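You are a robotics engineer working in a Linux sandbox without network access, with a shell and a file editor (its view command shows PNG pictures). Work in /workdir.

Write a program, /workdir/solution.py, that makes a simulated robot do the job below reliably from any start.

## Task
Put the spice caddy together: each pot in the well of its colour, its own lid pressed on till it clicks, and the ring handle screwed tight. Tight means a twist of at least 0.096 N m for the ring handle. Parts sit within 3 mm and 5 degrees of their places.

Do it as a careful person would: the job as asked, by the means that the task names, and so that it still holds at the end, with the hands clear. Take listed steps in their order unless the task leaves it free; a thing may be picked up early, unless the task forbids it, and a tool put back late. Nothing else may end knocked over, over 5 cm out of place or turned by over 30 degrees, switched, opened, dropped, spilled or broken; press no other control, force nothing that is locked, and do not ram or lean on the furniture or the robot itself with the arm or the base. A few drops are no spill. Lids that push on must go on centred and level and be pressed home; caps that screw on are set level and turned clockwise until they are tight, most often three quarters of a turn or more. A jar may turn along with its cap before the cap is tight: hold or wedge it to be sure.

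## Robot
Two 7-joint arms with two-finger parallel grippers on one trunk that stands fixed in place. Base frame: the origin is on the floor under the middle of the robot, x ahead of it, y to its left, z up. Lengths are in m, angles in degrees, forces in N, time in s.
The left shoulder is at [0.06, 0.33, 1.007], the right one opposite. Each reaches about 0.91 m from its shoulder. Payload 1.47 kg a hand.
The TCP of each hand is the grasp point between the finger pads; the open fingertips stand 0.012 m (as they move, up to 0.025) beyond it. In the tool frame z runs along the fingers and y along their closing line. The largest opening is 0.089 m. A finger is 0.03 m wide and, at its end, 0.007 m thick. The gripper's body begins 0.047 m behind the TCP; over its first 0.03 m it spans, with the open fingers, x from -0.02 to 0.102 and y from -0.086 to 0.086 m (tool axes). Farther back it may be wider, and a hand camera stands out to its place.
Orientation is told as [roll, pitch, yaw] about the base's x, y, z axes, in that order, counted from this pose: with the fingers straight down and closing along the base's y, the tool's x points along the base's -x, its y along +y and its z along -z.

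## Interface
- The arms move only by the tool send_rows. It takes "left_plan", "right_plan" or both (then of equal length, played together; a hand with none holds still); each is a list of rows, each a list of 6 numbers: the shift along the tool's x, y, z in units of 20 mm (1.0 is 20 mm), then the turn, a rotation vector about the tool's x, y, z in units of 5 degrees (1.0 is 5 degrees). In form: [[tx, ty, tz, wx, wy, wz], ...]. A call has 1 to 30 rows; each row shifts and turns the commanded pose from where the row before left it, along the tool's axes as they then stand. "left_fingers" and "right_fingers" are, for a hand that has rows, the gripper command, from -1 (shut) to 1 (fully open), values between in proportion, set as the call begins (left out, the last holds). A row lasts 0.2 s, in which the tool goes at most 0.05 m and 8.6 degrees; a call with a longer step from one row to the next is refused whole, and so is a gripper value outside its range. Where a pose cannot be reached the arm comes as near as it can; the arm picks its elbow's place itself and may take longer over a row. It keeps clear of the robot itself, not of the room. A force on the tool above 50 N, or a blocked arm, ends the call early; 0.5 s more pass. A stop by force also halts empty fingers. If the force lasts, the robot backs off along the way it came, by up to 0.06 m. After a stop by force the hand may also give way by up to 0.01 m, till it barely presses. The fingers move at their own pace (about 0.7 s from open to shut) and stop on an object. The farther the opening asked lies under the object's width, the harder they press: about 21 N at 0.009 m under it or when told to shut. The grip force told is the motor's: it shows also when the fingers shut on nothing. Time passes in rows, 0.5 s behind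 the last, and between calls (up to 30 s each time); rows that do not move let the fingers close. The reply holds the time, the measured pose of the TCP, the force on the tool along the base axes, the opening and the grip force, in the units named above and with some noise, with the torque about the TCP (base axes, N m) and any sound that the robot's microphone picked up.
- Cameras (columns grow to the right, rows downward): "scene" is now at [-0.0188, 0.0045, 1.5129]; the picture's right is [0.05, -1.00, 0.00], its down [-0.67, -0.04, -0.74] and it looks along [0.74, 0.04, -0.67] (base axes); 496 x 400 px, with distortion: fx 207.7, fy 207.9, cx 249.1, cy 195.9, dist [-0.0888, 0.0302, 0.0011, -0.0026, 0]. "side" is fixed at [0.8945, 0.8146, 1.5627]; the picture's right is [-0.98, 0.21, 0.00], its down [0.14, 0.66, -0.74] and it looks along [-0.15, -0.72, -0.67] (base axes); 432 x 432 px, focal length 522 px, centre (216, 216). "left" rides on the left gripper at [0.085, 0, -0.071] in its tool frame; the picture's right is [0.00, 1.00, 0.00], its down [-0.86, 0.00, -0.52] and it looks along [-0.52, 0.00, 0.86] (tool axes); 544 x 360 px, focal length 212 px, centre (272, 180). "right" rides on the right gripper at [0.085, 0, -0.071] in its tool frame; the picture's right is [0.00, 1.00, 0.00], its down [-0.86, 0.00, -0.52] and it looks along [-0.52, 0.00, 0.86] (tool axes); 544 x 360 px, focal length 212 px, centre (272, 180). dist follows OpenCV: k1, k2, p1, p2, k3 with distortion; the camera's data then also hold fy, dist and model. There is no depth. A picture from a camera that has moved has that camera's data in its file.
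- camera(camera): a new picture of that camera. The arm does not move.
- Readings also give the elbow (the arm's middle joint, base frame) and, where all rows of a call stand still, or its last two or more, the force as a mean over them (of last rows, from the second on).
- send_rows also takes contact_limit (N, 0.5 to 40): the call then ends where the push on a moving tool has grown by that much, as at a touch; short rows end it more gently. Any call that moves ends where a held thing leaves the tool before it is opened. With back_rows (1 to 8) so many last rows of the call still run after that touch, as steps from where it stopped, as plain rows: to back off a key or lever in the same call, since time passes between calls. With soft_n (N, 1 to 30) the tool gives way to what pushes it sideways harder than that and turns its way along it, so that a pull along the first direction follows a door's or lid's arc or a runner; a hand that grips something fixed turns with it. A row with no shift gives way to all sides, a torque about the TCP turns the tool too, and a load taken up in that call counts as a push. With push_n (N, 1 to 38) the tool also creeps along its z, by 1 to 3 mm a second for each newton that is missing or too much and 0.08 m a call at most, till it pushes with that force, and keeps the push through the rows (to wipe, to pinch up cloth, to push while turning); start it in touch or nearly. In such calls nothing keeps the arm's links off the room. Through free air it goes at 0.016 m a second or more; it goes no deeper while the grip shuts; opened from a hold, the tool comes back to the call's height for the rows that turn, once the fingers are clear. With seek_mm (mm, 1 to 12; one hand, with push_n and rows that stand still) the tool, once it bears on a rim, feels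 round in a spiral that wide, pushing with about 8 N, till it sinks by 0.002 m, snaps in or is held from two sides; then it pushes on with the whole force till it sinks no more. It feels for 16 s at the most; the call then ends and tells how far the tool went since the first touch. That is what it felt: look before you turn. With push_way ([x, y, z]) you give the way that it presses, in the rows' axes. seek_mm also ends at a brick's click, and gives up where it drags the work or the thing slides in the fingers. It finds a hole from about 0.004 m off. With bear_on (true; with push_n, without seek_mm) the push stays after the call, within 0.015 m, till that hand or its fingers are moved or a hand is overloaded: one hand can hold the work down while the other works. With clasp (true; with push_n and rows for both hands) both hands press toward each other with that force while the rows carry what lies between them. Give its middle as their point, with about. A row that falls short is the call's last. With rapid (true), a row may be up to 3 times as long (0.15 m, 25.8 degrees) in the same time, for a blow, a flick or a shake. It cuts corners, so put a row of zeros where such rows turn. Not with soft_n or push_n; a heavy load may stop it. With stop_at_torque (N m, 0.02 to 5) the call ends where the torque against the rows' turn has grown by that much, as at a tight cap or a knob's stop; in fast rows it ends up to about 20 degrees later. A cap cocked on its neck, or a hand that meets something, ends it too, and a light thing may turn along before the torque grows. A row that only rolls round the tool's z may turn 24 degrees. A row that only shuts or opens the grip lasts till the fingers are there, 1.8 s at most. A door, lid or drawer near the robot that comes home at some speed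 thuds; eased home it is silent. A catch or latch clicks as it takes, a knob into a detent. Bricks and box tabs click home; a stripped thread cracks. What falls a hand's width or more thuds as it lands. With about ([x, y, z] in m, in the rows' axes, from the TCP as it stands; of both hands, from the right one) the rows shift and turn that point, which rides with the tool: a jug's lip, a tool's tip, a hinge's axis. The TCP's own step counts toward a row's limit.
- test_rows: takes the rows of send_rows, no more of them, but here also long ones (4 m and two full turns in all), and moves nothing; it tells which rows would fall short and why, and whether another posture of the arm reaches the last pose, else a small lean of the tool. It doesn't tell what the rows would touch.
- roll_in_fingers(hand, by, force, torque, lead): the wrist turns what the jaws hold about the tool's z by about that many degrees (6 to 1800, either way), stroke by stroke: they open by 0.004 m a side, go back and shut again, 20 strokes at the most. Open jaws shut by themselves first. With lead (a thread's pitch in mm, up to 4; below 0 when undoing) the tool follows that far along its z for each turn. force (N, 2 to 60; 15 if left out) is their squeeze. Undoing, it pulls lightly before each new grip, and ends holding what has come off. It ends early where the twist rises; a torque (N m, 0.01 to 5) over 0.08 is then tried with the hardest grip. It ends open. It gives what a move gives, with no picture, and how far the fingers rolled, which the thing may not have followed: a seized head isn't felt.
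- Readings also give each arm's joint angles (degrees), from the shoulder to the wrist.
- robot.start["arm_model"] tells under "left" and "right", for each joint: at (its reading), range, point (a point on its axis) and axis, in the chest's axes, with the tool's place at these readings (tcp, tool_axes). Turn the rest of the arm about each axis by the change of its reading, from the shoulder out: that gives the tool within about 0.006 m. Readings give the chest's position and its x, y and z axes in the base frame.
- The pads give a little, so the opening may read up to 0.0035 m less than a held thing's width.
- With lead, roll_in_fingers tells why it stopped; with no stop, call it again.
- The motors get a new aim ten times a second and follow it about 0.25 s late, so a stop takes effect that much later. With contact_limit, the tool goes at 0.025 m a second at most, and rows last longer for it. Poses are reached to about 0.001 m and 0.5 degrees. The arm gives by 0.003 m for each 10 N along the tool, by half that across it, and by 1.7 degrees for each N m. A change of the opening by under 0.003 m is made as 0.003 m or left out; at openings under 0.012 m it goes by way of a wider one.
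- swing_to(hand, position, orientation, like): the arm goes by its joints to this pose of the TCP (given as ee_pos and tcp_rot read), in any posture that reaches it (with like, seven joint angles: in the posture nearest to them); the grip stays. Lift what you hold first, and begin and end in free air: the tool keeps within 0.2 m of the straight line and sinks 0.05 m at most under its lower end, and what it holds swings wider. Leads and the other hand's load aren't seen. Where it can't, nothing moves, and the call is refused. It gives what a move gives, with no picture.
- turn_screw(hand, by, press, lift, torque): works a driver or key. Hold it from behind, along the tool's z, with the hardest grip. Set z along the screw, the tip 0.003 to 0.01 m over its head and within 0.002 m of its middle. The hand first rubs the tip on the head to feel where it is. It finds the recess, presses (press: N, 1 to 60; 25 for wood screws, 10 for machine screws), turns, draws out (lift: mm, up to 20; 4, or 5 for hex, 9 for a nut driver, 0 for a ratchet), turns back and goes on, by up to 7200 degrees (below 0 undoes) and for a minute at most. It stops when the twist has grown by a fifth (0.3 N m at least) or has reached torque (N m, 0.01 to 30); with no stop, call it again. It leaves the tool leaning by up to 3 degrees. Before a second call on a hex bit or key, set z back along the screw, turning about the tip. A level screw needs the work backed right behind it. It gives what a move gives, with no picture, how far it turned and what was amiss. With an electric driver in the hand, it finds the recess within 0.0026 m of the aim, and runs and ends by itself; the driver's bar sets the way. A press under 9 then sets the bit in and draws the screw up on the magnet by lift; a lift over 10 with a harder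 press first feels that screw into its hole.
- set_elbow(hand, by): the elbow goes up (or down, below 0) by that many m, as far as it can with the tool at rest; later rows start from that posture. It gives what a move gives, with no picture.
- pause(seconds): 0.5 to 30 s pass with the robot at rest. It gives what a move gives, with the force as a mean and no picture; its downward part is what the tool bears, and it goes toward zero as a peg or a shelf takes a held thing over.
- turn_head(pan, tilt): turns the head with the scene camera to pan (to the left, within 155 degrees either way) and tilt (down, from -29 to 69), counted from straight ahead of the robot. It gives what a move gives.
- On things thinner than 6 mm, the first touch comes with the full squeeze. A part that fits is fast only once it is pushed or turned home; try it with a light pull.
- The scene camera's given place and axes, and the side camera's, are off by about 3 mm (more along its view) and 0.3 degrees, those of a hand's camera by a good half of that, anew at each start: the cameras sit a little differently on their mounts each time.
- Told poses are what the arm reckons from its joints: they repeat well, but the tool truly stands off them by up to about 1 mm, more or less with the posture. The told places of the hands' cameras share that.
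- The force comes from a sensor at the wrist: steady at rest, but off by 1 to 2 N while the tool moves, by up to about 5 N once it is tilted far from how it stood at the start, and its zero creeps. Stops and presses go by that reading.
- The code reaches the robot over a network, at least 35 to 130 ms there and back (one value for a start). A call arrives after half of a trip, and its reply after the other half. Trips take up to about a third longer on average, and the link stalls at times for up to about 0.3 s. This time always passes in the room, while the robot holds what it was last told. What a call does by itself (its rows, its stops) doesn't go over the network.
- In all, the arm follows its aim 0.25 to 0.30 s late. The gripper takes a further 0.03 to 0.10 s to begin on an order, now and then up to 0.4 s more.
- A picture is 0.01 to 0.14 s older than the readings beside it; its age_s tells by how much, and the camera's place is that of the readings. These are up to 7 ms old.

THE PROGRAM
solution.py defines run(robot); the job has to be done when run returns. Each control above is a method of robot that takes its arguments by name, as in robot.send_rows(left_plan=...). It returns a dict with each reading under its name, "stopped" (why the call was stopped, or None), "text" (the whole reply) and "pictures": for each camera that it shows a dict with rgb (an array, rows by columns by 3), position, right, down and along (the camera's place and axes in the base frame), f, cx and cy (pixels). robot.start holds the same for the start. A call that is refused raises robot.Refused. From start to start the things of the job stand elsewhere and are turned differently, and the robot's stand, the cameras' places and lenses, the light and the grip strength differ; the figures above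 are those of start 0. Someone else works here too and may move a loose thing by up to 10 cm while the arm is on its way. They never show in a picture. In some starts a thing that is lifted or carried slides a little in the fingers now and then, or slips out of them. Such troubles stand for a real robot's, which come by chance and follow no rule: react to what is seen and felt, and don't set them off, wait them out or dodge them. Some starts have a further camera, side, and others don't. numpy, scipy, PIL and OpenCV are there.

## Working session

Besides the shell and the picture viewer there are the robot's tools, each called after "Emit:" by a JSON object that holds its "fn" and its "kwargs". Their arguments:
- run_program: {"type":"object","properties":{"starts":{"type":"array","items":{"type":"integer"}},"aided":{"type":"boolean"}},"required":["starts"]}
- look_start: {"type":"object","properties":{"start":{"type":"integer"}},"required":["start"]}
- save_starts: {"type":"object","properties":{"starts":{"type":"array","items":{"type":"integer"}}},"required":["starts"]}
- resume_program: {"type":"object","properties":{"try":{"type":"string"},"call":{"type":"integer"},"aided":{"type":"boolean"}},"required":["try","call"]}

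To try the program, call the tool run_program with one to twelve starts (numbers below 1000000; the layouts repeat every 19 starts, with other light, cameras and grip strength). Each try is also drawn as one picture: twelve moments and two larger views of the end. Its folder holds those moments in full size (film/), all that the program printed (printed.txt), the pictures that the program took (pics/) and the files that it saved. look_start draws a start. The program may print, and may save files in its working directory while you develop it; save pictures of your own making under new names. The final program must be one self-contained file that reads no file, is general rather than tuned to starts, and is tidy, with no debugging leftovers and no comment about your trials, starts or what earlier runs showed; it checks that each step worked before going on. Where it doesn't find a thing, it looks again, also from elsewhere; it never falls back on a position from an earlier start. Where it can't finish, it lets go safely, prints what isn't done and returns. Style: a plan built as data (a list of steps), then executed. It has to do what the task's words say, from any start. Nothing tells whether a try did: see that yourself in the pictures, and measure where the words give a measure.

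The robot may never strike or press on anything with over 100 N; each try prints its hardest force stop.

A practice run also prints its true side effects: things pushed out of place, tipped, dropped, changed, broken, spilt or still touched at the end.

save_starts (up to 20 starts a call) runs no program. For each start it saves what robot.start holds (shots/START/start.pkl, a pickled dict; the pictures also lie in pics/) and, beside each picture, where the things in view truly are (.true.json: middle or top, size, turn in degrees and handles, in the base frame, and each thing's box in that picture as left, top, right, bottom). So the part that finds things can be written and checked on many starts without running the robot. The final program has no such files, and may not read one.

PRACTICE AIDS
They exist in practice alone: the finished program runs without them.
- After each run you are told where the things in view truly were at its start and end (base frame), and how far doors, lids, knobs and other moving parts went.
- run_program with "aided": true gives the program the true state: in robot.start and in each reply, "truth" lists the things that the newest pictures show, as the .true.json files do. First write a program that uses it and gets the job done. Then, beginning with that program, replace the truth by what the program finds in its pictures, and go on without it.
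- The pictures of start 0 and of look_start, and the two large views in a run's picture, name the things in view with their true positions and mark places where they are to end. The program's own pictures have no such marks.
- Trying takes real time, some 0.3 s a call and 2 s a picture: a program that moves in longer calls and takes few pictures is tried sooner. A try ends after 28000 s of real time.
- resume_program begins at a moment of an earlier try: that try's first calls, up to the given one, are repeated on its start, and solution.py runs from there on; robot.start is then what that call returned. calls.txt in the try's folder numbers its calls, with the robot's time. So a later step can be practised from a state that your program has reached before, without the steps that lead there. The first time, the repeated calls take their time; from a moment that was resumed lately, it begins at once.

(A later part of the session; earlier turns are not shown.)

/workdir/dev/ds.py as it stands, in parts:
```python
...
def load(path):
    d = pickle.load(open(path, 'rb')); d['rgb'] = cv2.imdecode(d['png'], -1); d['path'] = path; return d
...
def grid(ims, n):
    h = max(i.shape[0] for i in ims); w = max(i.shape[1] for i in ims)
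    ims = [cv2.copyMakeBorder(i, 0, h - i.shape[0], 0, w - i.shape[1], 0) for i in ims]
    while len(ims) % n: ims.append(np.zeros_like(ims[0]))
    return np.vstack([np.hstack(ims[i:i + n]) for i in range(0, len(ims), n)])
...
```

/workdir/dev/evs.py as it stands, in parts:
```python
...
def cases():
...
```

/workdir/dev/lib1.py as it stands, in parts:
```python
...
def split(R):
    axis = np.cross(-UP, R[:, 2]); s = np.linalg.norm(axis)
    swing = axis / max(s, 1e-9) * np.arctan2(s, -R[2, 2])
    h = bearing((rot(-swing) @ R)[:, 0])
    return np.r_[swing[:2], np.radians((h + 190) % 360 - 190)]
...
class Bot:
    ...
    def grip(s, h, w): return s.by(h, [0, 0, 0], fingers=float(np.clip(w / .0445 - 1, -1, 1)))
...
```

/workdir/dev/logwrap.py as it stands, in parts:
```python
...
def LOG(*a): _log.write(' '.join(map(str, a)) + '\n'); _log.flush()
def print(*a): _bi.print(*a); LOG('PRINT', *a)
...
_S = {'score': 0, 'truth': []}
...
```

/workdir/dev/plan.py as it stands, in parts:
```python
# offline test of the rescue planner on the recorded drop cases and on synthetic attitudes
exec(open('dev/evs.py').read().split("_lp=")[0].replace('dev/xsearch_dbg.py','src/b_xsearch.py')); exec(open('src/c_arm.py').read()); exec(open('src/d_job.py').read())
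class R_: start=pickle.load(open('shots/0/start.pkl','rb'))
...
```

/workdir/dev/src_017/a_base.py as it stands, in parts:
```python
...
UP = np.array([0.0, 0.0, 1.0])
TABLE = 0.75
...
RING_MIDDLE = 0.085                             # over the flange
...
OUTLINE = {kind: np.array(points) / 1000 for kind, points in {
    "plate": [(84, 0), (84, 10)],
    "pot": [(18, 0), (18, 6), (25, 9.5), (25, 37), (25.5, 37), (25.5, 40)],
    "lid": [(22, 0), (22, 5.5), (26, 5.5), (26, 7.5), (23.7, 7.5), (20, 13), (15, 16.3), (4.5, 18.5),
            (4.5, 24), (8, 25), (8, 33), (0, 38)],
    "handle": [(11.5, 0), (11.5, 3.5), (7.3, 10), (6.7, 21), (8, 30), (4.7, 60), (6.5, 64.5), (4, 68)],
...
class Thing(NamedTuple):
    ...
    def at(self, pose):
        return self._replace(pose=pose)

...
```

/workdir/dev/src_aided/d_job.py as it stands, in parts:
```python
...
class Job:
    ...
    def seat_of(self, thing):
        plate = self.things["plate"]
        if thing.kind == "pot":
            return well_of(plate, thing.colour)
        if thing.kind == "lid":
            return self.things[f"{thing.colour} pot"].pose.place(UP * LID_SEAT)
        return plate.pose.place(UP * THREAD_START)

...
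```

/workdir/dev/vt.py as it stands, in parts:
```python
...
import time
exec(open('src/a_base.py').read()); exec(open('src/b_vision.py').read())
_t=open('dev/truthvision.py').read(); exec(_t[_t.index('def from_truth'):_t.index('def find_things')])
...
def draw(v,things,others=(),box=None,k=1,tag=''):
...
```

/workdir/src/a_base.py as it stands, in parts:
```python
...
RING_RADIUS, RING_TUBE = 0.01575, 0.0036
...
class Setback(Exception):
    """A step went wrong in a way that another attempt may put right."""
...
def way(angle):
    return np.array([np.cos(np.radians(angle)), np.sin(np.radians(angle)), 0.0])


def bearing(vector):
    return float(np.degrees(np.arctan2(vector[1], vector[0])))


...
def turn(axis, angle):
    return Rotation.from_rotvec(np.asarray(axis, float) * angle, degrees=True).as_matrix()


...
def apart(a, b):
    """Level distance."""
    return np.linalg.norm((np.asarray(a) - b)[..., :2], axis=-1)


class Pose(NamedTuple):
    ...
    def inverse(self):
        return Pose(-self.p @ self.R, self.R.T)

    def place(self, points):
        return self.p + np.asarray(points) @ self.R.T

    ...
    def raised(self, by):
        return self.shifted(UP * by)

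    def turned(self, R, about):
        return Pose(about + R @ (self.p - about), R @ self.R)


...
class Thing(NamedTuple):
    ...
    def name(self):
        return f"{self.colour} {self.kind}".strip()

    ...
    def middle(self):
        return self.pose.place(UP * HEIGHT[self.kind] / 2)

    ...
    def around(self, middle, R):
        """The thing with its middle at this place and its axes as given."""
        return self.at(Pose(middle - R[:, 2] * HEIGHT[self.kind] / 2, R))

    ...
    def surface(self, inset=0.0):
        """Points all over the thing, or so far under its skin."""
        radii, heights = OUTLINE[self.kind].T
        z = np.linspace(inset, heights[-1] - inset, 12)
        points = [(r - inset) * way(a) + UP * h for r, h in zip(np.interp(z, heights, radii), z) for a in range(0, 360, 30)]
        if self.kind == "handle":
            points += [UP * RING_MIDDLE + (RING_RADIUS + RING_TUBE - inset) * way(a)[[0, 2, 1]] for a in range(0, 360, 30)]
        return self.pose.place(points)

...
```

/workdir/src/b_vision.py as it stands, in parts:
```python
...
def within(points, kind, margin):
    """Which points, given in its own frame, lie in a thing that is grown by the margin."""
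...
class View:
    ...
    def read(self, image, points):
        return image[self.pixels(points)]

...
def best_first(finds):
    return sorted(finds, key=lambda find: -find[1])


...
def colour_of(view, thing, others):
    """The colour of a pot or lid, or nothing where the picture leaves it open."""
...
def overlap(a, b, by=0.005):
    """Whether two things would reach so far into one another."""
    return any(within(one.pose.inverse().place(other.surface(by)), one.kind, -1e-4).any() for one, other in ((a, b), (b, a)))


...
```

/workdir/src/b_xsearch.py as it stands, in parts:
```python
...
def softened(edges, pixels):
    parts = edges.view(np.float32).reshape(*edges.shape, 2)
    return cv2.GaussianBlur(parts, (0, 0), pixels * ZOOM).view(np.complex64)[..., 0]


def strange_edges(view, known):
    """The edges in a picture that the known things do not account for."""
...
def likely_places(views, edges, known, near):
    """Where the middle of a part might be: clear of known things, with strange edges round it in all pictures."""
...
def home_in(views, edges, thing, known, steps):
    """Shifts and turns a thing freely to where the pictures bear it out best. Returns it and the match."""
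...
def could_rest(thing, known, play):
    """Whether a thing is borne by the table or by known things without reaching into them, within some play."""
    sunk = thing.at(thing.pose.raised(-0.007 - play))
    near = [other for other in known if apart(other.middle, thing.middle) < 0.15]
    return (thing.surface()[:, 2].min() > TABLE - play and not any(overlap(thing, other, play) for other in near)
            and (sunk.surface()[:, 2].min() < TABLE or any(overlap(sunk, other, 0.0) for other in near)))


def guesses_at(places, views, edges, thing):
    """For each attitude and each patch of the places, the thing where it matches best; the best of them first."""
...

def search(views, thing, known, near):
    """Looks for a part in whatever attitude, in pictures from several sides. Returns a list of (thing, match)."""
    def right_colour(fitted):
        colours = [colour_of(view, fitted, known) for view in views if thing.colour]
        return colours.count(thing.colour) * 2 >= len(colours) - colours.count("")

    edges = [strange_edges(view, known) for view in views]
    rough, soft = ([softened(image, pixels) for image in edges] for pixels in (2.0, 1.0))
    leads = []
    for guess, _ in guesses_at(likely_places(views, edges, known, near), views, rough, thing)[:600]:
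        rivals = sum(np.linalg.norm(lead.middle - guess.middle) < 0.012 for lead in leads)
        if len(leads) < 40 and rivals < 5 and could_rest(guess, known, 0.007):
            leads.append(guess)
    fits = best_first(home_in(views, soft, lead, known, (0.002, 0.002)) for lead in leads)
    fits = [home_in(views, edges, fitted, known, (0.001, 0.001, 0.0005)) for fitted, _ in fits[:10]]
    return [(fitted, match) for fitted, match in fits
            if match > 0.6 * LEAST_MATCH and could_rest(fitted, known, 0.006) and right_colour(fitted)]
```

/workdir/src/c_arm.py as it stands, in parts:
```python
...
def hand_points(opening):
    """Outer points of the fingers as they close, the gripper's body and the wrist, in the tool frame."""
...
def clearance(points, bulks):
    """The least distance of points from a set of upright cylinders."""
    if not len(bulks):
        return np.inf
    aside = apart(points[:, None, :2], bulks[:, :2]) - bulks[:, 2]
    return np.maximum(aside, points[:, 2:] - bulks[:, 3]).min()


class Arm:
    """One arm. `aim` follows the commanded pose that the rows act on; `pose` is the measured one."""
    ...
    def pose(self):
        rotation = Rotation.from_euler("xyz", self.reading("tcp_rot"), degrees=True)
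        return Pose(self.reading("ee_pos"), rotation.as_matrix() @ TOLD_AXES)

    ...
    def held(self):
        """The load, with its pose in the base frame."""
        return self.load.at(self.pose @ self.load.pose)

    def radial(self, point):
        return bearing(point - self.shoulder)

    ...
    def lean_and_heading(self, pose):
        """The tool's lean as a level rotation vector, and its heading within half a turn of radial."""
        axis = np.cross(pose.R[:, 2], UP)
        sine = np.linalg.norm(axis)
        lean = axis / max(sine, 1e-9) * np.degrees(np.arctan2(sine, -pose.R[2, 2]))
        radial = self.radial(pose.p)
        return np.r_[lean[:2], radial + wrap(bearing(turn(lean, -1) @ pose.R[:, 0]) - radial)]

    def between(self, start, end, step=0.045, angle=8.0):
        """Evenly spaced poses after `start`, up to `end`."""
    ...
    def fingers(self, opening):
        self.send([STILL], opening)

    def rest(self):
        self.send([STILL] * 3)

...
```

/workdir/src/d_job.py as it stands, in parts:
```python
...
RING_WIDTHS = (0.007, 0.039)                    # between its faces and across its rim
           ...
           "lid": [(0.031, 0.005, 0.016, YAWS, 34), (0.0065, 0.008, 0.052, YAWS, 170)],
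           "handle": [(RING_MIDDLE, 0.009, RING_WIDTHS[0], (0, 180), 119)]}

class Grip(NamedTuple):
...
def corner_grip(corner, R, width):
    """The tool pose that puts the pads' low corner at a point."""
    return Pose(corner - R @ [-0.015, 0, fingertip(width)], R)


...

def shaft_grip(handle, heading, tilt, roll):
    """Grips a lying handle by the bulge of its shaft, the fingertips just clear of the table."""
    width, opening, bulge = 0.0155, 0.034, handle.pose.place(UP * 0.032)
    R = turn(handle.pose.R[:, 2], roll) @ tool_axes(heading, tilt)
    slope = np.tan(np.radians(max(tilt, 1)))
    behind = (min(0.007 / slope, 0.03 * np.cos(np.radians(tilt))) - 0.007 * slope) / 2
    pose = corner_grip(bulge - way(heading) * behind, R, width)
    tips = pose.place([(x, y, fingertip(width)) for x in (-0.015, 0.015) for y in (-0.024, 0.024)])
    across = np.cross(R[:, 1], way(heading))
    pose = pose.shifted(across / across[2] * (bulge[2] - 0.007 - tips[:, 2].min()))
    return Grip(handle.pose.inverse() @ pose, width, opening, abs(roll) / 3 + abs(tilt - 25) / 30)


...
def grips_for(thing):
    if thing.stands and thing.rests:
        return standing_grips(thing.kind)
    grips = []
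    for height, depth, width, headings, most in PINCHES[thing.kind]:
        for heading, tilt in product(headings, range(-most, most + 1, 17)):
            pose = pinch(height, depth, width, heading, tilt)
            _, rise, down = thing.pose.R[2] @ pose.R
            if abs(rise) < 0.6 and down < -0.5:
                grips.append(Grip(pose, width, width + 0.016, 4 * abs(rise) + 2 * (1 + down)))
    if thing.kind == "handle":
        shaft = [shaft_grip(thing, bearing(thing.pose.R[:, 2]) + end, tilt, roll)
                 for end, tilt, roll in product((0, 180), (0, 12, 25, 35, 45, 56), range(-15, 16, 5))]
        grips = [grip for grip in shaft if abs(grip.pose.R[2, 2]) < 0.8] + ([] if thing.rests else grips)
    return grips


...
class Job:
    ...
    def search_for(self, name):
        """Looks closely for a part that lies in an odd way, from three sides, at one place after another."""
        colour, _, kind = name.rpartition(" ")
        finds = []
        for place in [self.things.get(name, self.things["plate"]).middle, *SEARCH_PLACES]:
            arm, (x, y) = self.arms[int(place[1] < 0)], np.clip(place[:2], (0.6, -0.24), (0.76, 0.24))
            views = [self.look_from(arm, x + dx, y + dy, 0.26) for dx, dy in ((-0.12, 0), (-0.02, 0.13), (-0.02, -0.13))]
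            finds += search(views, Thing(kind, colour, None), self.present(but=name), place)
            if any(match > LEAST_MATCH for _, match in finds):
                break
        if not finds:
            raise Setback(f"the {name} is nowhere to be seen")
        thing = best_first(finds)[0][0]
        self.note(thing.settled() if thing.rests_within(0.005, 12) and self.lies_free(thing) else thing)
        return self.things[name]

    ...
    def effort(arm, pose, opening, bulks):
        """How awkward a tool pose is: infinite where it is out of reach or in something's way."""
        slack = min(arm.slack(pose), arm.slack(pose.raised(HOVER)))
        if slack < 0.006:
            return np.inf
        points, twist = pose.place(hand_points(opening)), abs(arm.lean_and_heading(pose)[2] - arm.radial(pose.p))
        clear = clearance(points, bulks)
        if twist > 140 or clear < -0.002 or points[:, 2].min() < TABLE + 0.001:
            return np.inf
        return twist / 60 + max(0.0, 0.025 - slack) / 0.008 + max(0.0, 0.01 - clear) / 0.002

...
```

```bash
cd /workdir && python3 - <<'E'
def sub(s, old, new):
    assert s.count(old) == 1, (s.count(old), old)
    return s.replace(old, new)
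s = open('src/d_job.py').read()
s = sub(s, '''        points, twist = pose.place(hand_points(opening)), abs(arm.lean_and_heading(pose)[2] - arm.radial(pose.p))
        clear = clearance(points, bulks)
        if twist > 140 or clear < -0.002 or points[:, 2].min() < TABLE + 0.001:
''', '''        hand, twist = hand_points(opening), abs(arm.lean_and_heading(pose)[2] - arm.radial(pose.p))
        points, lowest = pose.place(hand), TABLE + np.where(hand[:, 2] > -0.04, 0.001, 0.009)
        clear = clearance(points, bulks)
        if twist > 140 or clear < -0.002 or np.any(points[:, 2] < lowest):
''')
open('src/d_job.py', 'w').write(s)
E
cat > dev/dropper.py <<'E'

# ------------- development: lets go of a part on the way, or tips it over
_rng = np.random.default_rng()
class _Drop:
    plan = {'pot': (.2, .2), 'lid': (.25, .2), 'handle': (.5, .3)}   # chance of a drop near the seat, of tipping over
    rows = None; given = None; done = set(); tip = False
_move = Arm.move
def _let_fall(self, p):
    LOG('DROP', self.load.name, (p - self.robot.job.things['plate'].pose.p).round(3)); _Drop.done.add(self.load.name); _Drop.rows = None; _Drop.tip = False
    self.fingers(self.opening + .014); self.rest(); _move(self, [self.aim.raised(.06)]); self.fingers(0)
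    raise Setback('dropped on purpose')
def _dropping_move(self, stops, step=0.045, still=0, **options):
    job = self.robot.job
    if self.holds and _Drop.given is not self.taken_from:
        t = _Drop.given = self.taken_from; u = _rng.random(); a, b = _Drop.plan[t.kind]
        ok = t.stands and t.rests and t.name not in _Drop.done
        _Drop.rows = _rng.uniform(0, .13) if ok and u < a else None
        _Drop.tip = ok and a <= u < a + b
    if self.holds and _Drop.tip:
        _Drop.tip = False
        _move(self, [self.aim.raised(.01 if self.load.kind == 'handle' and _rng.random() < .5 else .035)])
        if self.aim.p[2] - (self.taken_from.pose @ self.load.pose.inverse()).p[2] > .02:
            _move(self, [self.aim.turned(turn(self.aim.R[:, 1], {'pot': -58, 'lid': -66, 'handle': -30}[self.load.kind]), self.held.middle)])
        _let_fall(self, self.held.pose.p)
    if self.holds and _Drop.rows is not None:
        poses = [self.aim]
        for stop in stops: poses += self.between(poses[-1], stop, .005)
        seat = seat_of(job.things['plate'], self.load.kind, self.load.colour)
        for a, b in zip(poses, poses[1:]):
            p = (b @ self.load.pose).p
            if apart(p, seat) + max(0, p[2] - seat[2] - .012) * .5 < _Drop.rows and p[2] > TABLE + .02:
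                _move(self, [s for s in stops[:1] if apart(s.p, self.aim.p) < .003 and s.p[2] <= b.p[2] + .001] + [b], step)
                _let_fall(self, p)
    return _move(self, stops, step, still, **options)
Arm.move = _dropping_move
E
cat >> dev/logwrap.py <<'E'
_search_for = Job.search_for
def _logged_search(self, name):
    t = _search_for(self, name); w = name.split()
    T = [x for x in _S['truth'] if w[0] in x['name'] and w[-1] in x['name'] and ('lid' in x['name']) == (w[-1] == 'lid')]
    LOG('   V SEARCH', name, f'tilt {np.degrees(np.arccos(t.pose.R[2,2].clip(-1,1))):.0f}', (t.middle * 1e3).round(), 'rests' if t.rests else '', [(x['tilt'], ((t.middle - x['centre']) * 1e3).round(1).tolist()) for x in T]); return t
Job.search_for = _logged_search
_search = search
def search(*a):
    r = _search(*a); LOG('   V finds', [(round(float(m), 2), (t.middle * 1e3).round().astype(int).tolist()) for t, m in best_first(r)[:2]]); return r
_pick = Job.pick
def _att(P): return f"tilt {np.degrees(np.arctan2(P.R[2,0],-P.R[2,2])):.0f} roll {np.degrees(np.arcsin(P.R[2,1])):.0f} head {bearing(P.R[:,0]):.0f}"
def _logged_pick(self, t, m):
    LOG('   PICK', t.name, m.arm.side, f'cost {m.cost:.1f} w={m.grip.width}', _att(t.pose @ m.grip.pose), '->', _att(m.goal @ m.grip.pose), f'lean {np.degrees(np.arccos(m.goal.R[2,2].clip(-1,1))):.0f} at', m.goal.p.round(3)); return _pick(self, t, m)
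Job.pick = _logged_pick
E
sh dev/mk logwrap dropper; sleep 420; cat dev/o0 dev/o1 | cut -c1-150 | grep -v '^ *far.*False' | tail -n +12
```

```text
       far  0.13 full 0.14 d=183 tilt 132 True ['', '', 'white']
       far  0.13 full 0.13 d=183 tilt 133 True ['', '', 'white']
       far  0.12 full 0.11 d=178 tilt 116 True ['', '', 'white']
10 019/11/136 red lid tilt 25 -> 24 err [-0.3  0.4 -0.5] m=0.54 wrong [0.31] rank 0 places 6572 cells 47 t=50
       best 0.54 full 0.55 d=1 tilt 24 True ['red', 'red', 'red']
12 019/13/149 red lid tilt 125 -> 127 err [-0.9  0.8 -1.5] m=0.46 wrong [0.25] rank 0 places 8159 cells 34 t=33
       best 0.46 full 0.46 d=2 tilt 127 True ['', '', 'red']
       far  0.13 full 0.14 d=100 tilt 75 True ['', '', 'red']
14 019/13/224 handle tilt 96 -> 95 err [-0.7  0.8 -1. ] m=0.52 wrong [0.31] rank 0 places 7184 cells 31 t=98
       best 0.52 full 0.52 d=2 tilt 95 True 
16 019/14/140 red lid tilt 40 -> 40 err [-0.4 -0.7  0.5] m=0.51 wrong [0.27] rank 0 places 7194 cells 31 t=26
       best 0.51 full 0.52 d=1 tilt 40 True ['red', 'red', 'red']
       far  0.15 full 0.15 d=25 tilt 133 True ['', '', '']
18 019/14/209 handle tilt 95 -> 95 err [ 0.9 -0.2 -0. ] m=0.49 wrong [0.29] rank 0 places 9002 cells 45 t=110
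       best 0.49 full 0.48 d=1 tilt 95 True 
20 019/15/99 white lid tilt 24 -> 23 err [ 0.  -0.6  0. ] m=0.36 wrong [0.21] rank 0 places 5134 cells 42 t=29
       best 0.36 full 0.37 d=1 tilt 23 True ['white', 'white', 'white']
22 019/15/145 green lid tilt 69 -> 71 err [-0.4  0.   0.5] m=0.36 wrong [0.23] rank 0 places 7380 cells 35 t=26
       best 0.36 full 0.37 d=1 tilt 71 True ['green', 'green', 'green']
       far  0.17 full 0.18 d=207 tilt 49 True ['blue', '', '']
24 019/16/130 white lid tilt 125 -> 126 err [-0.9  0.8 -1. ] m=0.41 wrong [0.23] rank 0 places 9007 cells 41 t=27
       best 0.41 full 0.41 d=2 tilt 126 True ['', '', '']
       far  0.11 full 0.13 d=102 tilt 81 True ['', 'white', '']
       far  0.11 full 0.13 d=102 tilt 81 True ['', 'white', '']
26 019/16/178 green lid tilt 0 -> 0 err [-0.9  0.5  0.5] m=0.60 wrong [0.31] rank 0 places 11240 cells 42 t=26
       best 0.60 full 0.59 d=1 tilt 0 True ['green', 'green', 'green']
1 018/11/81 green pot tilt 26 -> 26 err [-0.5  1.2 -1. ] m=0.49 wrong [0.32] rank 0 places 7880 cells 41 t=47
       best 0.49 full 0.52 d=2 tilt 26 True ['', '', 'green']
3 018/13/55 white pot tilt 0 -> 0 err [-0.4  1.5  0. ] m=0.48 wrong [0.27] rank 0 places 7929 cells 38 t=40
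       best 0.48 full 0.54 d=2 tilt 0 True ['', 'white', '']
5 018/14/27 blue pot tilt 0 -> 1 err [-0.6 -0.1  0. ] m=0.48 wrong [0.28] rank 0 places 6019 cells 42 t=36
       best 0.48 full 0.51 d=1 tilt 1 True ['', '', 'blue']
7 018/15/53 white pot tilt 0 -> 0 err [-0.5 -0.4 -0.5] m=0.57 wrong [0.39] rank 0 places 8056 cells 41 t=50
       best 0.57 full 0.57 d=1 tilt 0 True ['', '', 'white']
9 019/11/112 white lid tilt 0 -> 2 err [-0.5 -0.3  0. ] m=0.36 wrong [0.17] rank 0 places 6355 cells 41 t=46
       best 0.36 full 0.39 d=1 tilt 2 True ['white', 'white', 'white']
       far  0.12 full 0.11 d=200 tilt 66 True ['red', '', 'red']
       far  0.10 full 0.10 d=153 tilt 56 True ['', '', '']
11 019/11/196 handle tilt 55 -> 56 err [-0.2 -0.1 -1.5] m=0.24 wrong [0.17] rank 0 places 6764 cells 35 t=103
       best 0.24 full 0.28 d=2 tilt 56 True 
       far  0.16 full 0.19 d=215 tilt 86 True 
       far  0.10 full 0.13 d=71 tilt 94 True 
13 019/13/175 green lid tilt 132 -> 133 err [-1.5  1.  -1. ] m=0.37 wrong [0.17] rank 0 places 7472 cells 30 t=36
       best 0.37 full 0.38 d=2 tilt 133 True ['', '', '']
       far  0.11 full 0.13 d=31 tilt 34 True ['red', '', '']
       far  0.11 full 0.11 d=45 tilt 28 True ['', '', '']
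15 019/14/116 white lid tilt 17 -> 16 err [0.1 0.3 0.5] m=0.26 wrong [0.18] rank 5 places 7669 cells 34 t=36
       best 0.26 full 0.39 d=1 tilt 16 True ['white', 'white', 'white']
17 019/14/164 green lid tilt 0 -> 0 err [-0.5  0.3  0.5] m=0.65 wrong [0.29] rank 0 places 10311 cells 45 t=37
       best 0.65 full 0.65 d=1 tilt 0 True ['green', 'green', 'green']
       far  0.10 full 0.10 d=133 tilt 72 True ['', '', '']
19 019/15/77 blue lid tilt 18 -> 18 err [ 0.  -0.4  1. ] m=0.51 wrong [0.27] rank 0 places 6856 cells 41 t=34
       best 0.51 full 0.54 d=1 tilt 18 True ['blue', 'blue', 'blue']
       far  0.20 full 0.19 d=202 tilt 150 True ['', '', '']
21 019/15/123 red lid tilt 18 -> 18 err [-0.6  0.5  1. ] m=0.54 wrong [0.28] rank 0 places 7195 cells 37 t=27
       best 0.54 full 0.55 d=1 tilt 18 True ['red', 'red', 'red']
       far  0.18 full 0.18 d=139 tilt 128 True ['', '', '']
       far  0.18 full 0.18 d=140 tilt 128 True ['', '', '']
       far  0.17 full 0.18 d=133 tilt 145 True ['', '', '']
23 019/16/107 blue lid tilt 0 -> 0 err [ 0.2 -0.7  0.5] m=0.56 wrong [0.29] rank 0 places 8970 cells 45 t=37
       best 0.56 full 0.56 d=1 tilt 0 True ['blue', 'blue', 'blue']
25 019/16/155 red lid tilt 40 -> 41 err [-1.  -0.5 -1.5] m=0.44 wrong [0.24] rank 0 places 10005 cells 42 t=31
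       best 0.44 full 0.45 d=2 tilt 41 True ['red', 'red', 'red']
27 019/16/226 handle tilt 90 -> 79 err [-1.3  2.2 -6. ] m=0.38 wrong [0.25] rank 0 places 9251 cells 35 t=81
       best 0.38 full 0.36 d=7 tilt 79 False 
       far  0.18 full 0.18 d=170 tilt 84 True 
       far  0.12 full 0.12 d=93 tilt 39 True 
       far  0.11 full 0.11 d=84 tilt 102 True 
```

```bash
cd /workdir && pkill -f dev/evs.py; sed -i 's/rivals < 5/rivals < 10/' src/b_xsearch.py && sed -i 's/if any(match > LEAST_MATCH for _, match in finds)/if any(match > 0.28 for _, match in finds)/' src/d_job.py && sh dev/mk logwrap dropper && export OMP_NUM_THREADS=1 OPENBLAS_NUM_THREADS=1; (python3 dev/plan.py 'i in (27,0,1,2,3,4,5,8,9,10)' > dev/o0 2>&1 & python3 dev/plan.py 'i in (11,13,15,16,19,20,21,22,25,29)' > dev/o1 2>&1; wait); cat dev/o0 dev/o1
```

```text
0 018/11/47 white pot 22 m=0.45 err 2 z=0.778 
     stop left 4.9 w=0.05 tilt 12 roll -1 head -72 -> tilt 34 roll 0 head -15 lean 0 at [0.68 0.2 ] t=1
     seat left 1.5
1 018/11/81 green pot 26 m=0.49 err 2 z=0.774 
     stop left 2.5 w=0.05 tilt 8 roll 3 head -31 -> tilt -17 roll 0 head -0 lean 0 at [0.65 0.3 ] t=1
     seat left 0.8
2 018/13/31 blue pot 13 m=0.51 err 1 z=0.776 
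     stop left 4.0 w=0.05 tilt 6 roll -5 head -11 -> tilt 17 roll 0 head -15 lean 0 at [0.62 0.2 ] t=1
     seat left 0.7
3 018/13/55 white pot 0 m=0.48 err 2 z=0.774 
     stop left 2.1 w=0.05 tilt 0 roll 0 head -0 -> tilt 0 roll 0 head -15 lean 0 at [0.7  0.22] t=1
     seat left 0.8
4 018/13/84 green pot 14 m=0.53 err 1 z=0.777 
     stop left 2.4 w=0.05 tilt 3 roll 1 head -0 -> tilt 17 roll 0 head -15 lean 0 at [0.62 0.2 ] t=1
     seat left 0.6
5 018/14/27 blue pot 0 m=0.22 err 10 z=0.781 
     stop left 10.7 w=0.05 tilt -23 roll 10 head 44 -> tilt 46 roll 0 head -15 lean 90 at [0.58 0.26] t=4
     stop left 2.4 w=0.05 tilt -22 roll 0 head -15 -> tilt 51 roll 0 head -15 lean 17 at [0.59 0.25] t=1
     seat left 0.7
8 018/15/78 red pot 17 m=0.37 err 0 z=0.778 
     stop left 1.8 w=0.05 tilt 0 roll -1 head -21 -> tilt 17 roll 0 head -15 lean 0 at [0.62 0.1 ] t=1
     seat left 0.7
9 019/11/112 white lid 0 m=0.36 err 1 z=0.813 
     stop right 1.3 w=0.016 tilt 15 roll 0 head 30 -> tilt 17 roll 0 head 45 lean 0 at [0.62 0.18] t=1
     seat left 0.1
10 019/11/136 red lid 25 m=0.54 err 1 z=0.776 
     stop right 1.7 w=0.016 tilt 6 roll 2 head 16 -> tilt -17 roll 0 head 30 lean 0 at [ 0.6  -0.05] t=1
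     seat right 0.1
27 019/16/226 handle 90 m=0.35 err 2 z=0.765 
     NO WAY t=2
11 019/11/196 handle 55 m=0.22 err 4 z=0.789 
     stop left 10.7 w=0.007 tilt 24 roll -2 head -9 -> tilt -34 roll 0 head -75 lean 0 at [0.62 0.18] t=2
     seat left 2.5
13 not found
15 019/14/116 white lid 17 m=0.27 err 0 z=0.811 
     stop left 1.9 w=0.016 tilt 0 roll -0 head -63 -> tilt -17 roll 0 head -30 lean 0 at [0.6  0.08] t=1
     seat left 0.1
16 019/14/140 red lid 40 m=0.51 err 1 z=0.778 
     stop right 1.8 w=0.016 tilt 40 roll -4 head 42 -> tilt 0 roll 0 head 30 lean 0 at [0.6  0.08] t=1
     seat left 0.1
19 019/15/77 blue lid 18 m=0.52 err 1 z=0.775 
     stop right 2.3 w=0.016 tilt 18 roll -2 head 73 -> tilt 0 roll 0 head -0 lean 0 at [ 0.68 -0.3 ] t=1
     seat right 0.1
20 not found
21 019/15/123 red lid 18 m=0.54 err 1 z=0.775 
     stop right 1.3 w=0.016 tilt 1 roll -1 head 14 -> tilt -17 roll 0 head 15 lean 0 at [ 0.6  -0.22] t=1
     seat left 0.0
22 not found
25 019/16/155 red lid 40 m=0.44 err 1 z=0.777 
     stop right 2.8 w=0.016 tilt 23 roll -2 head 94 -> tilt -17 roll 0 head 15 lean 0 at [ 0.62 -0.15] t=1
     seat right 0.2
29 019/18/133 white lid 0 m=0.35 err 2 z=0.814 
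     stop left 1.2 w=0.016 tilt 18 roll -0 head -15 -> tilt 17 roll 0 head -15 lean 0 at [0.62 0.22] t=1
     seat right 0.1
```

```bash
cd /workdir && pgrep -fa 'dev/' ; cat > dev/e12.py <<'E'
exec(open('dev/plan.py').read().split("if __name__")[0])
ims=[]
for i,(tag,D,me,known,t,near) in enumerate(cases()):
    if i not in (5,13,20,22,27,11): continue
    F=pickle.load(open(f'dev/cache_{i}.pkl','rb')); c=np.array(t['centre'])
    st=[(x['name'],round(float(apart(np.array(x['centre']),near)),2)) for x in D[0]['truth'] if x['name']!=t['name'] and ('pot' in x['name'] or 'handle' in x['name']) and min(np.linalg.norm(k.middle-x['centre']) for k in known)>.008]
    print(i,t['name'],t['tilt'],'unknown strays',st)
    v=mk(D[0],D[0]['shift']); ims.append(draw(v,[me.at(Pose(*F[0][0]))] if F else [],known,box=(c,200),k=1,tag=f'{i} {me.name}'))
cv2.imwrite('dev/m.png',grid(ims,3))
E
python3 dev/e12.py
```

```text
445 bash /dev/fd/3
4928 bash /dev/fd/3
4929 bash /dev/fd/3
5 blue spice pot 0 unknown strays []
11 ring handle 55 unknown strays [('red pot lid', 0.09), ('white pot lid', 0.04)]
13 green pot lid 132 unknown strays [('red pot lid', 0.07)]
20 white pot lid 24 unknown strays [('blue spice pot', 0.15), ('blue pot lid', 0.05)]
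22 green pot lid 69 unknown strays [('blue spice pot', 0.21), ('red pot lid', 0.12), ('white pot lid', 0.07)]
27 ring handle 90 unknown strays [('red pot lid', 0.09), ('white pot lid', 0.15)]
```

View /workdir/dev/m.png

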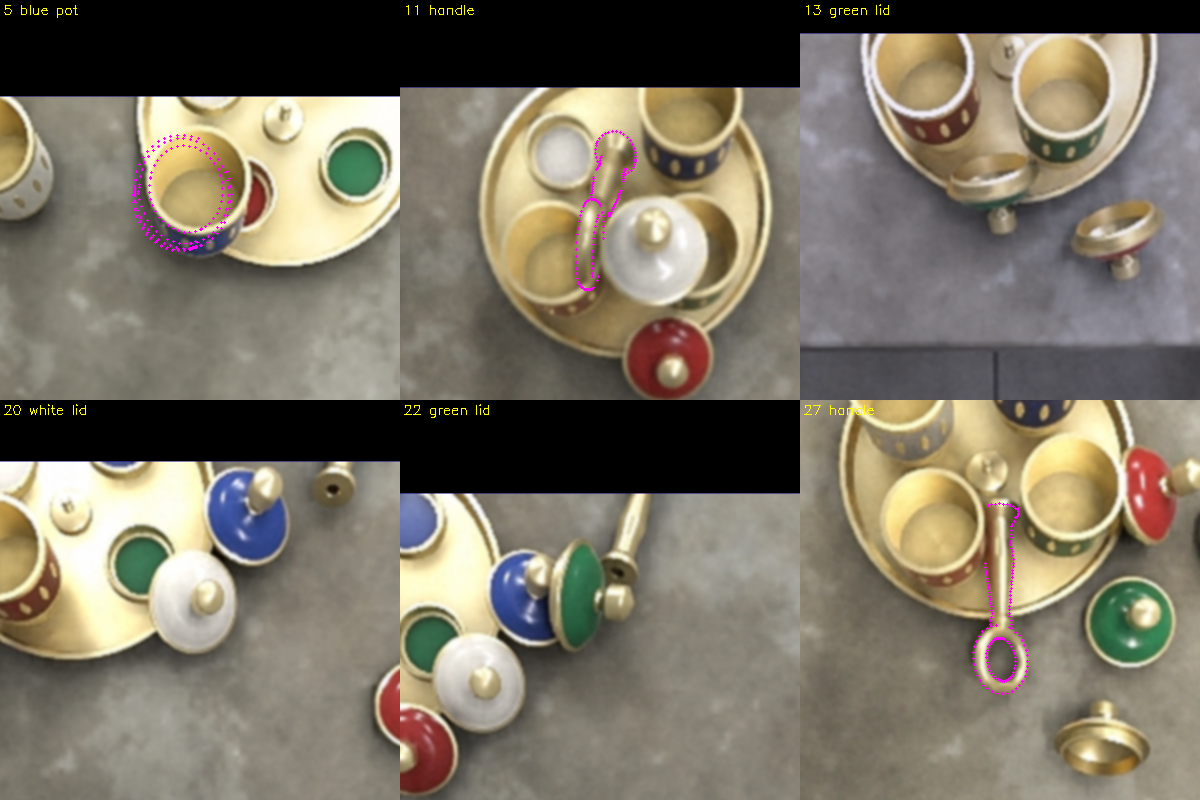

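```bash
cd /workdir && cat > dev/e13.py <<'E'
exec(open('dev/plan.py').read().split("if __name__")[0])
for i,(tag,D,me,known,t,near) in enumerate(cases()):
    if not eval(sys.argv[1]): continue
    V=[mk(d,d['shift']) for d in D]; c=np.array(t['centre'])
    E=[strange_edges(v,known) for v in V]; R=[softened(e,2.) for e in E]; S=[softened(e,1.) for e in E]
    G=guesses_at(likely_places(V,E,known,near),V,R,me); print(i,t['name'],t['tilt'],len(G))
    n=0
    for k,(g,s) in enumerate(G[:300]):
        if k<6 or np.linalg.norm(g.middle-c)<.012 and n<10:
            n+=np.linalg.norm(g.middle-c)<.012
            f,m=home_in(V,S,g,known,(.002,.002))
            print('  ',k,f'{s:.2f} d={np.linalg.norm(g.middle-c)*1e3:.0f} tilt {np.degrees(np.arccos(g.pose.R[2,2].clip(-1,1))):.0f}',could_rest(g,known,.007),[colour_of(v,g,known) for v in V],f'-> {m:.2f} d={np.linalg.norm(f.middle-c)*1e3:.0f} tilt {np.degrees(np.arccos(f.pose.R[2,2].clip(-1,1))):.0f}',could_rest(f,known,.006))
E
export OMP_NUM_THREADS=1 OPENBLAS_NUM_THREADS=1; (python3 dev/e13.py 'i in (5,13)' > dev/o0 2>&1 & python3 dev/e13.py 'i in (20,22)' > dev/o1 2>&1; wait); cat dev/o0 dev/o1
```

```text
5 blue spice pot 0 9639
   0 0.54 d=7 tilt 0 False ['', '', 'blue'] -> 0.30 d=2 tilt 0 True
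   1 0.54 d=26 tilt 15 False ['', '', 'blue'] -> 0.21 d=20 tilt 14 False
   2 0.53 d=22 tilt 0 False ['', '', 'blue'] -> 0.20 d=18 tilt 9 False
   3 0.52 d=19 tilt 30 False ['', '', ''] -> 0.21 d=19 tilt 35 False
   4 0.52 d=19 tilt 30 False ['', '', ''] -> 0.22 d=18 tilt 31 True
   5 0.52 d=22 tilt 15 False ['', '', ''] -> 0.21 d=20 tilt 16 False
   6 0.51 d=7 tilt 165 True ['', 'blue', ''] -> 0.24 d=10 tilt 173 False
   7 0.50 d=7 tilt 165 True ['blue', 'blue', ''] -> 0.22 d=8 tilt 173 True
   8 0.50 d=7 tilt 180 True ['', '', 'blue'] -> 0.24 d=10 tilt 180 False
   12 0.50 d=7 tilt 15 False ['blue', '', 'blue'] -> 0.27 d=2 tilt 6 True
   13 0.50 d=7 tilt 15 False ['blue', 'blue', ''] -> 0.28 d=3 tilt 6 True
   15 0.50 d=7 tilt 15 False ['', '', 'blue'] -> 0.27 d=0 tilt 6 True
   16 0.50 d=7 tilt 15 False ['blue', '', 'blue'] -> 0.27 d=2 tilt 6 True
   17 0.50 d=8 tilt 165 True ['', '', 'blue'] -> 0.20 d=10 tilt 158 True
   18 0.50 d=7 tilt 15 False ['blue', '', 'blue'] -> 0.27 d=3 tilt 6 True
13 green pot lid 132 6804
   0 0.62 d=74 tilt 120 True ['red', '', ''] -> 0.32 d=76 tilt 125 True
   1 0.59 d=74 tilt 135 True ['', '', ''] -> 0.32 d=74 tilt 125 True
   2 0.55 d=74 tilt 135 True ['', '', ''] -> 0.32 d=74 tilt 125 True
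   3 0.49 d=73 tilt 150 False ['', '', ''] -> 0.25 d=76 tilt 141 True
   4 0.46 d=74 tilt 120 True ['', '', ''] -> 0.28 d=75 tilt 129 True
   5 0.44 d=74 tilt 120 True ['red', '', ''] -> 0.30 d=74 tilt 124 True
   7 0.42 d=6 tilt 135 True ['', '', ''] -> 0.23 d=3 tilt 135 True
   18 0.37 d=6 tilt 150 True ['', '', ''] -> 0.20 d=3 tilt 140 True
   21 0.37 d=6 tilt 135 True ['', '', ''] -> 0.20 d=3 tilt 139 True
   38 0.34 d=9 tilt 120 True ['', '', ''] -> 0.15 d=9 tilt 120 True
   67 0.32 d=9 tilt 120 False ['', '', ''] -> 0.16 d=5 tilt 129 True
   104 0.30 d=6 tilt 135 True ['', '', ''] -> 0.18 d=2 tilt 139 True
   220 0.26 d=11 tilt 30 False ['', '', ''] -> 0.13 d=11 tilt 25 False
   247 0.25 d=9 tilt 45 False ['', '', ''] -> 0.12 d=8 tilt 37 False
   263 0.25 d=9 tilt 150 True ['', '', ''] -> 0.14 d=12 tilt 149 False
   275 0.24 d=9 tilt 30 False ['', '', ''] -> 0.13 d=11 tilt 21 False
20 white pot lid 24 8316
   0 0.58 d=58 tilt 15 True ['blue', 'blue', 'blue'] -> 0.31 d=59 tilt 16 True
   1 0.55 d=59 tilt 15 False ['blue', 'blue', 'blue'] -> 0.31 d=59 tilt 16 True
   2 0.53 d=59 tilt 15 True ['blue', 'blue', 'blue'] -> 0.31 d=59 tilt 18 True
   3 0.53 d=58 tilt 15 True ['blue', 'blue', 'blue'] -> 0.31 d=59 tilt 18 True
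   4 0.49 d=160 tilt 165 True ['', '', ''] -> 0.26 d=152 tilt 164 True
   5 0.49 d=159 tilt 15 False ['', '', ''] -> 0.27 d=163 tilt 26 False
   6 0.48 d=2 tilt 30 True ['white', 'white', 'white'] -> 0.26 d=1 tilt 21 True
   11 0.47 d=7 tilt 30 False ['white', 'white', 'white'] -> 0.25 d=1 tilt 21 True
   17 0.45 d=2 tilt 15 True ['white', 'white', 'white'] -> 0.25 d=1 tilt 22 True
   31 0.43 d=7 tilt 30 False ['white', 'white', 'white'] -> 0.26 d=1 tilt 21 True
   32 0.43 d=6 tilt 15 False ['white', 'white', 'white'] -> 0.25 d=1 tilt 22 True
   37 0.42 d=6 tilt 30 False ['white', 'white', 'white'] -> 0.26 d=1 tilt 21 True
   44 0.42 d=4 tilt 15 True ['white', 'white', 'white'] -> 0.25 d=1 tilt 22 True
   55 0.41 d=7 tilt 15 False ['white', 'white', 'white'] -> 0.25 d=1 tilt 22 True
   59 0.40 d=2 tilt 30 True ['white', 'white', 'white'] -> 0.25 d=1 tilt 21 True
   61 0.40 d=6 tilt 30 False ['white', 'white', 'white'] -> 0.23 d=1 tilt 23 True
22 green pot lid 69 8505
   0 0.61 d=132 tilt 15 False ['red', 'red', 'red'] -> 0.32 d=132 tilt 16 True
   1 0.58 d=132 tilt 15 False ['red', 'red', 'red'] -> 0.32 d=132 tilt 18 True
   2 0.56 d=132 tilt 15 True ['red', 'red', 'red'] -> 0.32 d=132 tilt 16 True
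   3 0.51 d=132 tilt 15 True ['red', 'red', 'red'] -> 0.32 d=132 tilt 18 True
   4 0.50 d=132 tilt 30 False ['red', 'red', 'red'] -> 0.31 d=132 tilt 21 True
   5 0.50 d=132 tilt 30 False ['red', 'red', 'red'] -> 0.31 d=132 tilt 21 True
   60 0.38 d=1 tilt 75 False ['green', 'green', 'green'] -> 0.22 d=1 tilt 70 True
   91 0.34 d=4 tilt 60 True ['green', 'green', 'green'] -> 0.22 d=1 tilt 69 True
   145 0.30 d=9 tilt 75 False ['green', 'green', 'green'] -> 0.22 d=1 tilt 70 True
   150 0.30 d=10 tilt 180 True ['', '', ''] -> 0.12 d=14 tilt 174 False
   152 0.29 d=3 tilt 90 False ['green', '', 'green'] -> 0.16 d=1 tilt 81 False
   165 0.29 d=4 tilt 45 True ['green', 'green', 'green'] -> 0.16 d=2 tilt 54 True
   168 0.29 d=3 tilt 45 True ['green', 'green', 'green'] -> 0.15 d=1 tilt 41 True
   172 0.29 d=10 tilt 165 True ['', '', ''] -> 0.12 d=13 tilt 164 False
   182 0.28 d=3 tilt 60 True ['green', 'green', 'green'] -> 0.22 d=1 tilt 70 True
   185 0.28 d=6 tilt 75 True ['green', '', 'green'] -> 0.22 d=1 tilt 66 True
```

```bash
cd /workdir && python3 - <<'E'
def sub(s, old, new):
    assert s.count(old) == 1, (s.count(old), old)
    return s.replace(old, new)
def between(s, a, b, new):
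    i = s.index(a); j = s.index(b, i)
    return s[:i] + new + s[j:]
s = open('src/b_xsearch.py').read()
s = s[:s.index('def search(')] + '''def search(views, thing, known, near):
    """Looks for a part in whatever attitude, in pictures from several sides. Returns a list of (thing, match)."""
    def plausible(guess, play):
        colours = [colour_of(view, guess, known) for view in views if thing.colour]
        return colours.count(thing.colour) * 2 >= len(colours) - colours.count("") and could_rest(guess, known, play)

    edges = [strange_edges(view, known) for view in views]
    rough, soft = ([softened(image, pixels) for image in edges] for pixels in (2.0, 1.0))
    leads = []
    for guess, _ in guesses_at(likely_places(views, edges, known, near), views, rough, thing)[:500]:
        rivals = sum(np.linalg.norm(lead.middle - guess.middle) < 0.012 for lead in leads)
        if len(leads) < 48 and rivals < 8 and plausible(guess, 0.011):
            leads.append(guess)
    fits = best_first(home_in(views, soft, lead, known, (0.002, 0.002)) for lead in leads)
    leads = [fitted for fitted, _ in fits if plausible(fitted, 0.007)][:10]
    fits = [home_in(views, edges, lead, known, (0.001, 0.001, 0.001, 0.0005)) for lead in leads]
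    return [(fitted, match) for fitted, match in fits if match > 0.2 and plausible(fitted, 0.006)]


'''
open('src/b_xsearch.py', 'w').write(s)
s = open('src/d_job.py').read()
s = between(s, 'def shaft_grip', '    R = turn(handle.pose', '''def shaft_grip(handle, height, heading, tilt, roll):
    """Grips a lying handle at a height of its shaft, the fingertips just clear of the table."""
    width, point = 2 * np.interp(height, *OUTLINE["handle"].T[::-1]), handle.pose.place(UP * height)
''')
s = s.replace("corner_grip(bulge - way", "corner_grip(point - way").replace("(bulge[2] - 0.007 - tips", "(point[2] - 0.007 - tips")
s = sub(s, "return Grip(handle.pose.inverse() @ pose, width, opening, abs(roll) / 3 + abs(tilt - 25) / 30)",
 "return Grip(handle.pose.inverse() @ pose, width, width + 0.018, abs(roll) / 3 + abs(tilt - 25) / 30)")
s = between(s, "        shaft = [shaft_grip(", "    return grips\n", '''        holds = [(0.032, tilt) for tilt in (0, 12, 25, 35, 45, 56)] + ([] if thing.rests else [(0.05, 0), (0.05, 20)])
        shaft = [shaft_grip(thing, height, bearing(thing.pose.R[:, 2]) + end, tilt, roll)
                 for (height, tilt), end, roll in product(holds, (0, 180), range(-15, 16, 5))]
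        grips = [grip for grip in shaft if abs(grip.pose.R[2, 2]) < 0.8] + ([] if thing.rests else grips)
''')
s = sub(s, '''"handle": [(RING_MIDDLE, 0.009, RING_WIDTHS[0], (0, 180), 119)]}''', '''"handle": [(RING_MIDDLE, 0.009, RING_WIDTHS[0], (0, 180), 119),
                      (RING_MIDDLE, 0.006, RING_WIDTHS[1], (90, 270), 119)]}''')
open('src/d_job.py', 'w').write(s)
E
rm dev/cache_*; sh dev/mk logwrap dropper; export OMP_NUM_THREADS=1 OPENBLAS_NUM_THREADS=1; (python3 dev/plan.py 'i in (27,5,13,20,22,9,3)' > dev/o0 2>&1 & python3 dev/plan.py 'i in (11,15,29,28,30,31,12)' > dev/o1 2>&1; wait); cat dev/o0 dev/o1
```

```text
3 018/13/55 white pot 0 m=0.48 err 2 z=0.774 
     stop left 2.1 w=0.05 tilt 0 roll 0 head -0 -> tilt 0 roll 0 head -15 lean 0 at [0.7  0.22] t=1
     seat left 0.8
5 018/14/27 blue pot 0 m=0.25 err 17 z=0.773 
     stop left 3.6 w=0.05 tilt 18 roll -7 head -66 -> tilt 51 roll 0 head -15 lean 0 at [0.6  0.25] t=1
     seat left 0.7
9 019/11/112 white lid 0 m=0.36 err 1 z=0.813 
     stop right 1.3 w=0.016 tilt 15 roll 0 head 30 -> tilt 17 roll 0 head 45 lean 0 at [0.62 0.18] t=1
     seat left 0.1
13 019/13/175 green lid 132 m=0.37 err 2 z=0.765 
     NO WAY t=3
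20 019/15/99 white lid 24 m=0.36 err 1 z=0.776 
     stop right 1.8 w=0.016 tilt 6 roll -2 head 46 -> tilt -17 roll 0 head 15 lean 0 at [ 0.62 -0.18] t=1
     seat right 0.1
22 019/15/145 green lid 69 m=0.35 err 1 z=0.779 
     stop right 5.4 w=0.016 tilt 36 roll 2 head 75 -> tilt -34 roll 0 head 60 lean 0 at [ 0.6  -0.22] t=1
     seat left 0.1
27 019/16/226 handle 90 m=0.35 err 2 z=0.765 
     NO WAY t=3
11 019/11/196 handle 55 m=0.20 err 5 z=0.795 
     stop right 10.1 w=0.007 tilt -4 roll 23 head 158 -> tilt 51 roll 0 head 30 lean 0 at [0.62 0.18] t=2
     seat left 2.3
12 019/13/149 red lid 125 m=0.46 err 2 z=0.764 rests
     stop right 4.9 w=0.052 tilt 57 roll -0 head 24 -> tilt -34 roll 0 head 60 lean 34 at [ 0.61 -0.17] t=1
     seat right 0.1
15 019/14/116 white lid 17 m=0.27 err 1 z=0.811 
     stop left 1.8 w=0.016 tilt -0 roll 1 head -57 -> tilt -17 roll 0 head -30 lean 0 at [0.6  0.08] t=1
     seat left 0.1
28 019/18/108 blue lid 0 m=0.63 err 1 z=0.769 rests
     seat right 0.1
29 019/18/133 white lid 0 m=0.35 err 2 z=0.814 
     stop left 1.2 w=0.016 tilt 18 roll -0 head -15 -> tilt 17 roll 0 head -15 lean 0 at [0.62 0.22] t=1
     seat right 0.1
30 019/18/157 red lid 125 m=0.39 err 3 z=0.764 rests
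     stop left 9.6 w=0.052 tilt 57 roll -0 head -127 -> tilt -34 roll 0 head 45 lean 34 at [0.63 0.23] t=1
     seat right 0.1
31 019/18/182 green lid 0 m=0.66 err 0 z=0.769 rests
     seat right 0.0
```

```bash
cd /workdir && cat > dev/e14.py <<'E'
exec(open('dev/plan.py').read().split("if __name__")[0])
for i,(tag,D,me,known,t,near) in enumerate(cases()):
    if i!=5: continue
    V=[mk(d,d['shift']) for d in D]; c=np.array(t['centre']); print(t,[(k.name,k.middle.round(3)) for k in known])
    E=[strange_edges(v,known) for v in V]; R=[softened(e,2.) for e in E]; S=[softened(e,1.) for e in E]
    G=guesses_at(likely_places(V,E,known,near),V,R,me)
    for k,(g,s) in enumerate(G[:16]):
        print(k,(g.middle-c).round(3),round(np.degrees(np.arccos(g.pose.R[2,2].clip(-1,1)))),g.surface()[:,2].min().round(4),[could_rest(g,known,p) for p in (.007,.011,.014)],[o.name for o in known if overlap(g,o,.011)])
E
OMP_NUM_THREADS=1 python3 dev/e14.py
```

```text
{'name': 'blue spice pot', 'centre': [0.668, 0.202, 0.78], 'size': [0.051, 0.051, 0.04], 'yaw': -78.0, 'tilt': 0, 'foot_top_z': [0.76, 0.8]} [('plate', array([0.726, 0.154, 0.755])), ('handle', array([ 0.552, -0.066,  0.757])), ('white pot', array([0.693, 0.311, 0.77 ])), ('green lid', array([ 0.616, -0.014,  0.769])), ('white lid', array([ 0.706, -0.015,  0.769])), ('red lid', array([ 0.795, -0.068,  0.769])), ('blue lid', array([ 0.666, -0.137,  0.769])), ('green pot', array([0.733, 0.412, 0.77 ])), ('red pot', array([0.576, 0.406, 0.77 ]))]
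0 [ 0.002  0.004 -0.006] 0 0.754 [False, False, False] ['plate']
1 [ 0.006  0.012 -0.022] 15 0.734 [np.False_, np.False_, np.False_] ['plate']
2 [ 0.002  0.012 -0.018] 0 0.742 [np.False_, False, False] ['plate']
3 [ 0.002  0.016 -0.01 ] 30 0.7437 [False, False, False] ['plate']
4 [-0.002  0.016 -0.01 ] 30 0.7437 [False, np.True_, np.True_] []
5 [ 0.006  0.012 -0.018] 15 0.738 [np.False_, np.False_, False] ['plate']
6 [-0.002  0.004  0.006] 165 0.7601 [np.True_, np.True_, np.True_] []
7 [-0.002  0.004  0.006] 165 0.7601 [np.True_, np.True_, np.True_] []
8 [-0.002  0.004  0.006] 180 0.766 [True, np.True_, np.True_] []
9 [ 0.006  0.016 -0.014] 30 0.7397 [np.False_, False, False] ['plate']
10 [ 0.002  0.004 -0.022] 180 0.738 [np.False_, np.False_, False] ['plate']
11 [ 0.002  0.008 -0.022] 165 0.7321 [np.False_, np.False_, np.False_] ['plate']
12 [-0.002  0.004 -0.006] 15 0.75 [False, False, False] ['plate']
13 [-0.002  0.004 -0.006] 15 0.75 [False, False, False] ['plate']
14 [-0.002  0.012 -0.014] 15 0.742 [np.False_, False, False] ['plate']
15 [ 0.002  0.004 -0.006] 15 0.75 [False, False, False] ['plate']
```

```bash
cd /workdir && python3 - <<'E'
def sub(s, old, new):
    assert s.count(old) == 1, (s.count(old), old)
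    return s.replace(old, new)
s = open('src/b_vision.py').read()
s = sub(s, "    return any(within(one.pose.inverse().place(other.surface(by)), one.kind, -1e-4).any() for one, other in ((a, b), (b, a)))",
'''    return any(within(one.pose.inverse().place(other.surface(by)), one.kind, -1e-4).any()
               for one, other in ((a, b), (b, a)) if other.kind != "plate")''')
open('src/b_vision.py', 'w').write(s)
s = open('src/a_base.py').read()
s = sub(s, "        points = [(r - inset) * way(a) + UP * h for r, h in zip(np.interp(z, heights, radii), z) for a in range(0, 360, 30)]\n",
'''        around = way(np.arange(0, 360, 30))
        points = [max(r - inset, 0) * around + UP * h for r, h in zip(np.interp(z, heights, radii), z)]
''')
s = sub(s, "            points += [UP * RING_MIDDLE + (RING_RADIUS + RING_TUBE - inset) * way(a)[[0, 2, 1]] for a in range(0, 360, 30)]\n        return self.pose.place(points)",
"            points.append(UP * RING_MIDDLE + (RING_RADIUS + RING_TUBE - inset) * around[:, [0, 2, 1]])\n        return self.pose.place(np.vstack(points))")
s = sub(s, "    return np.array([np.cos(np.radians(angle)), np.sin(np.radians(angle)), 0.0])", "    return np.array([np.cos(np.radians(angle)), np.sin(np.radians(angle)), 0.0 * angle]).T")
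open('src/a_base.py', 'w').write(s)
E
rm dev/cache_5.pkl; OMP_NUM_THREADS=1 python3 dev/plan.py 'i in (5,)'; sh dev/mk logwrap dropper
```

```text
5 018/14/27 blue pot 0 m=0.48 err 1 z=0.780 
     stop left 1.6 w=0.05 tilt 1 roll 1 head -8 -> tilt 0 roll 0 head -15 lean 0 at [0.6  0.25] t=1
     seat left 0.7
```

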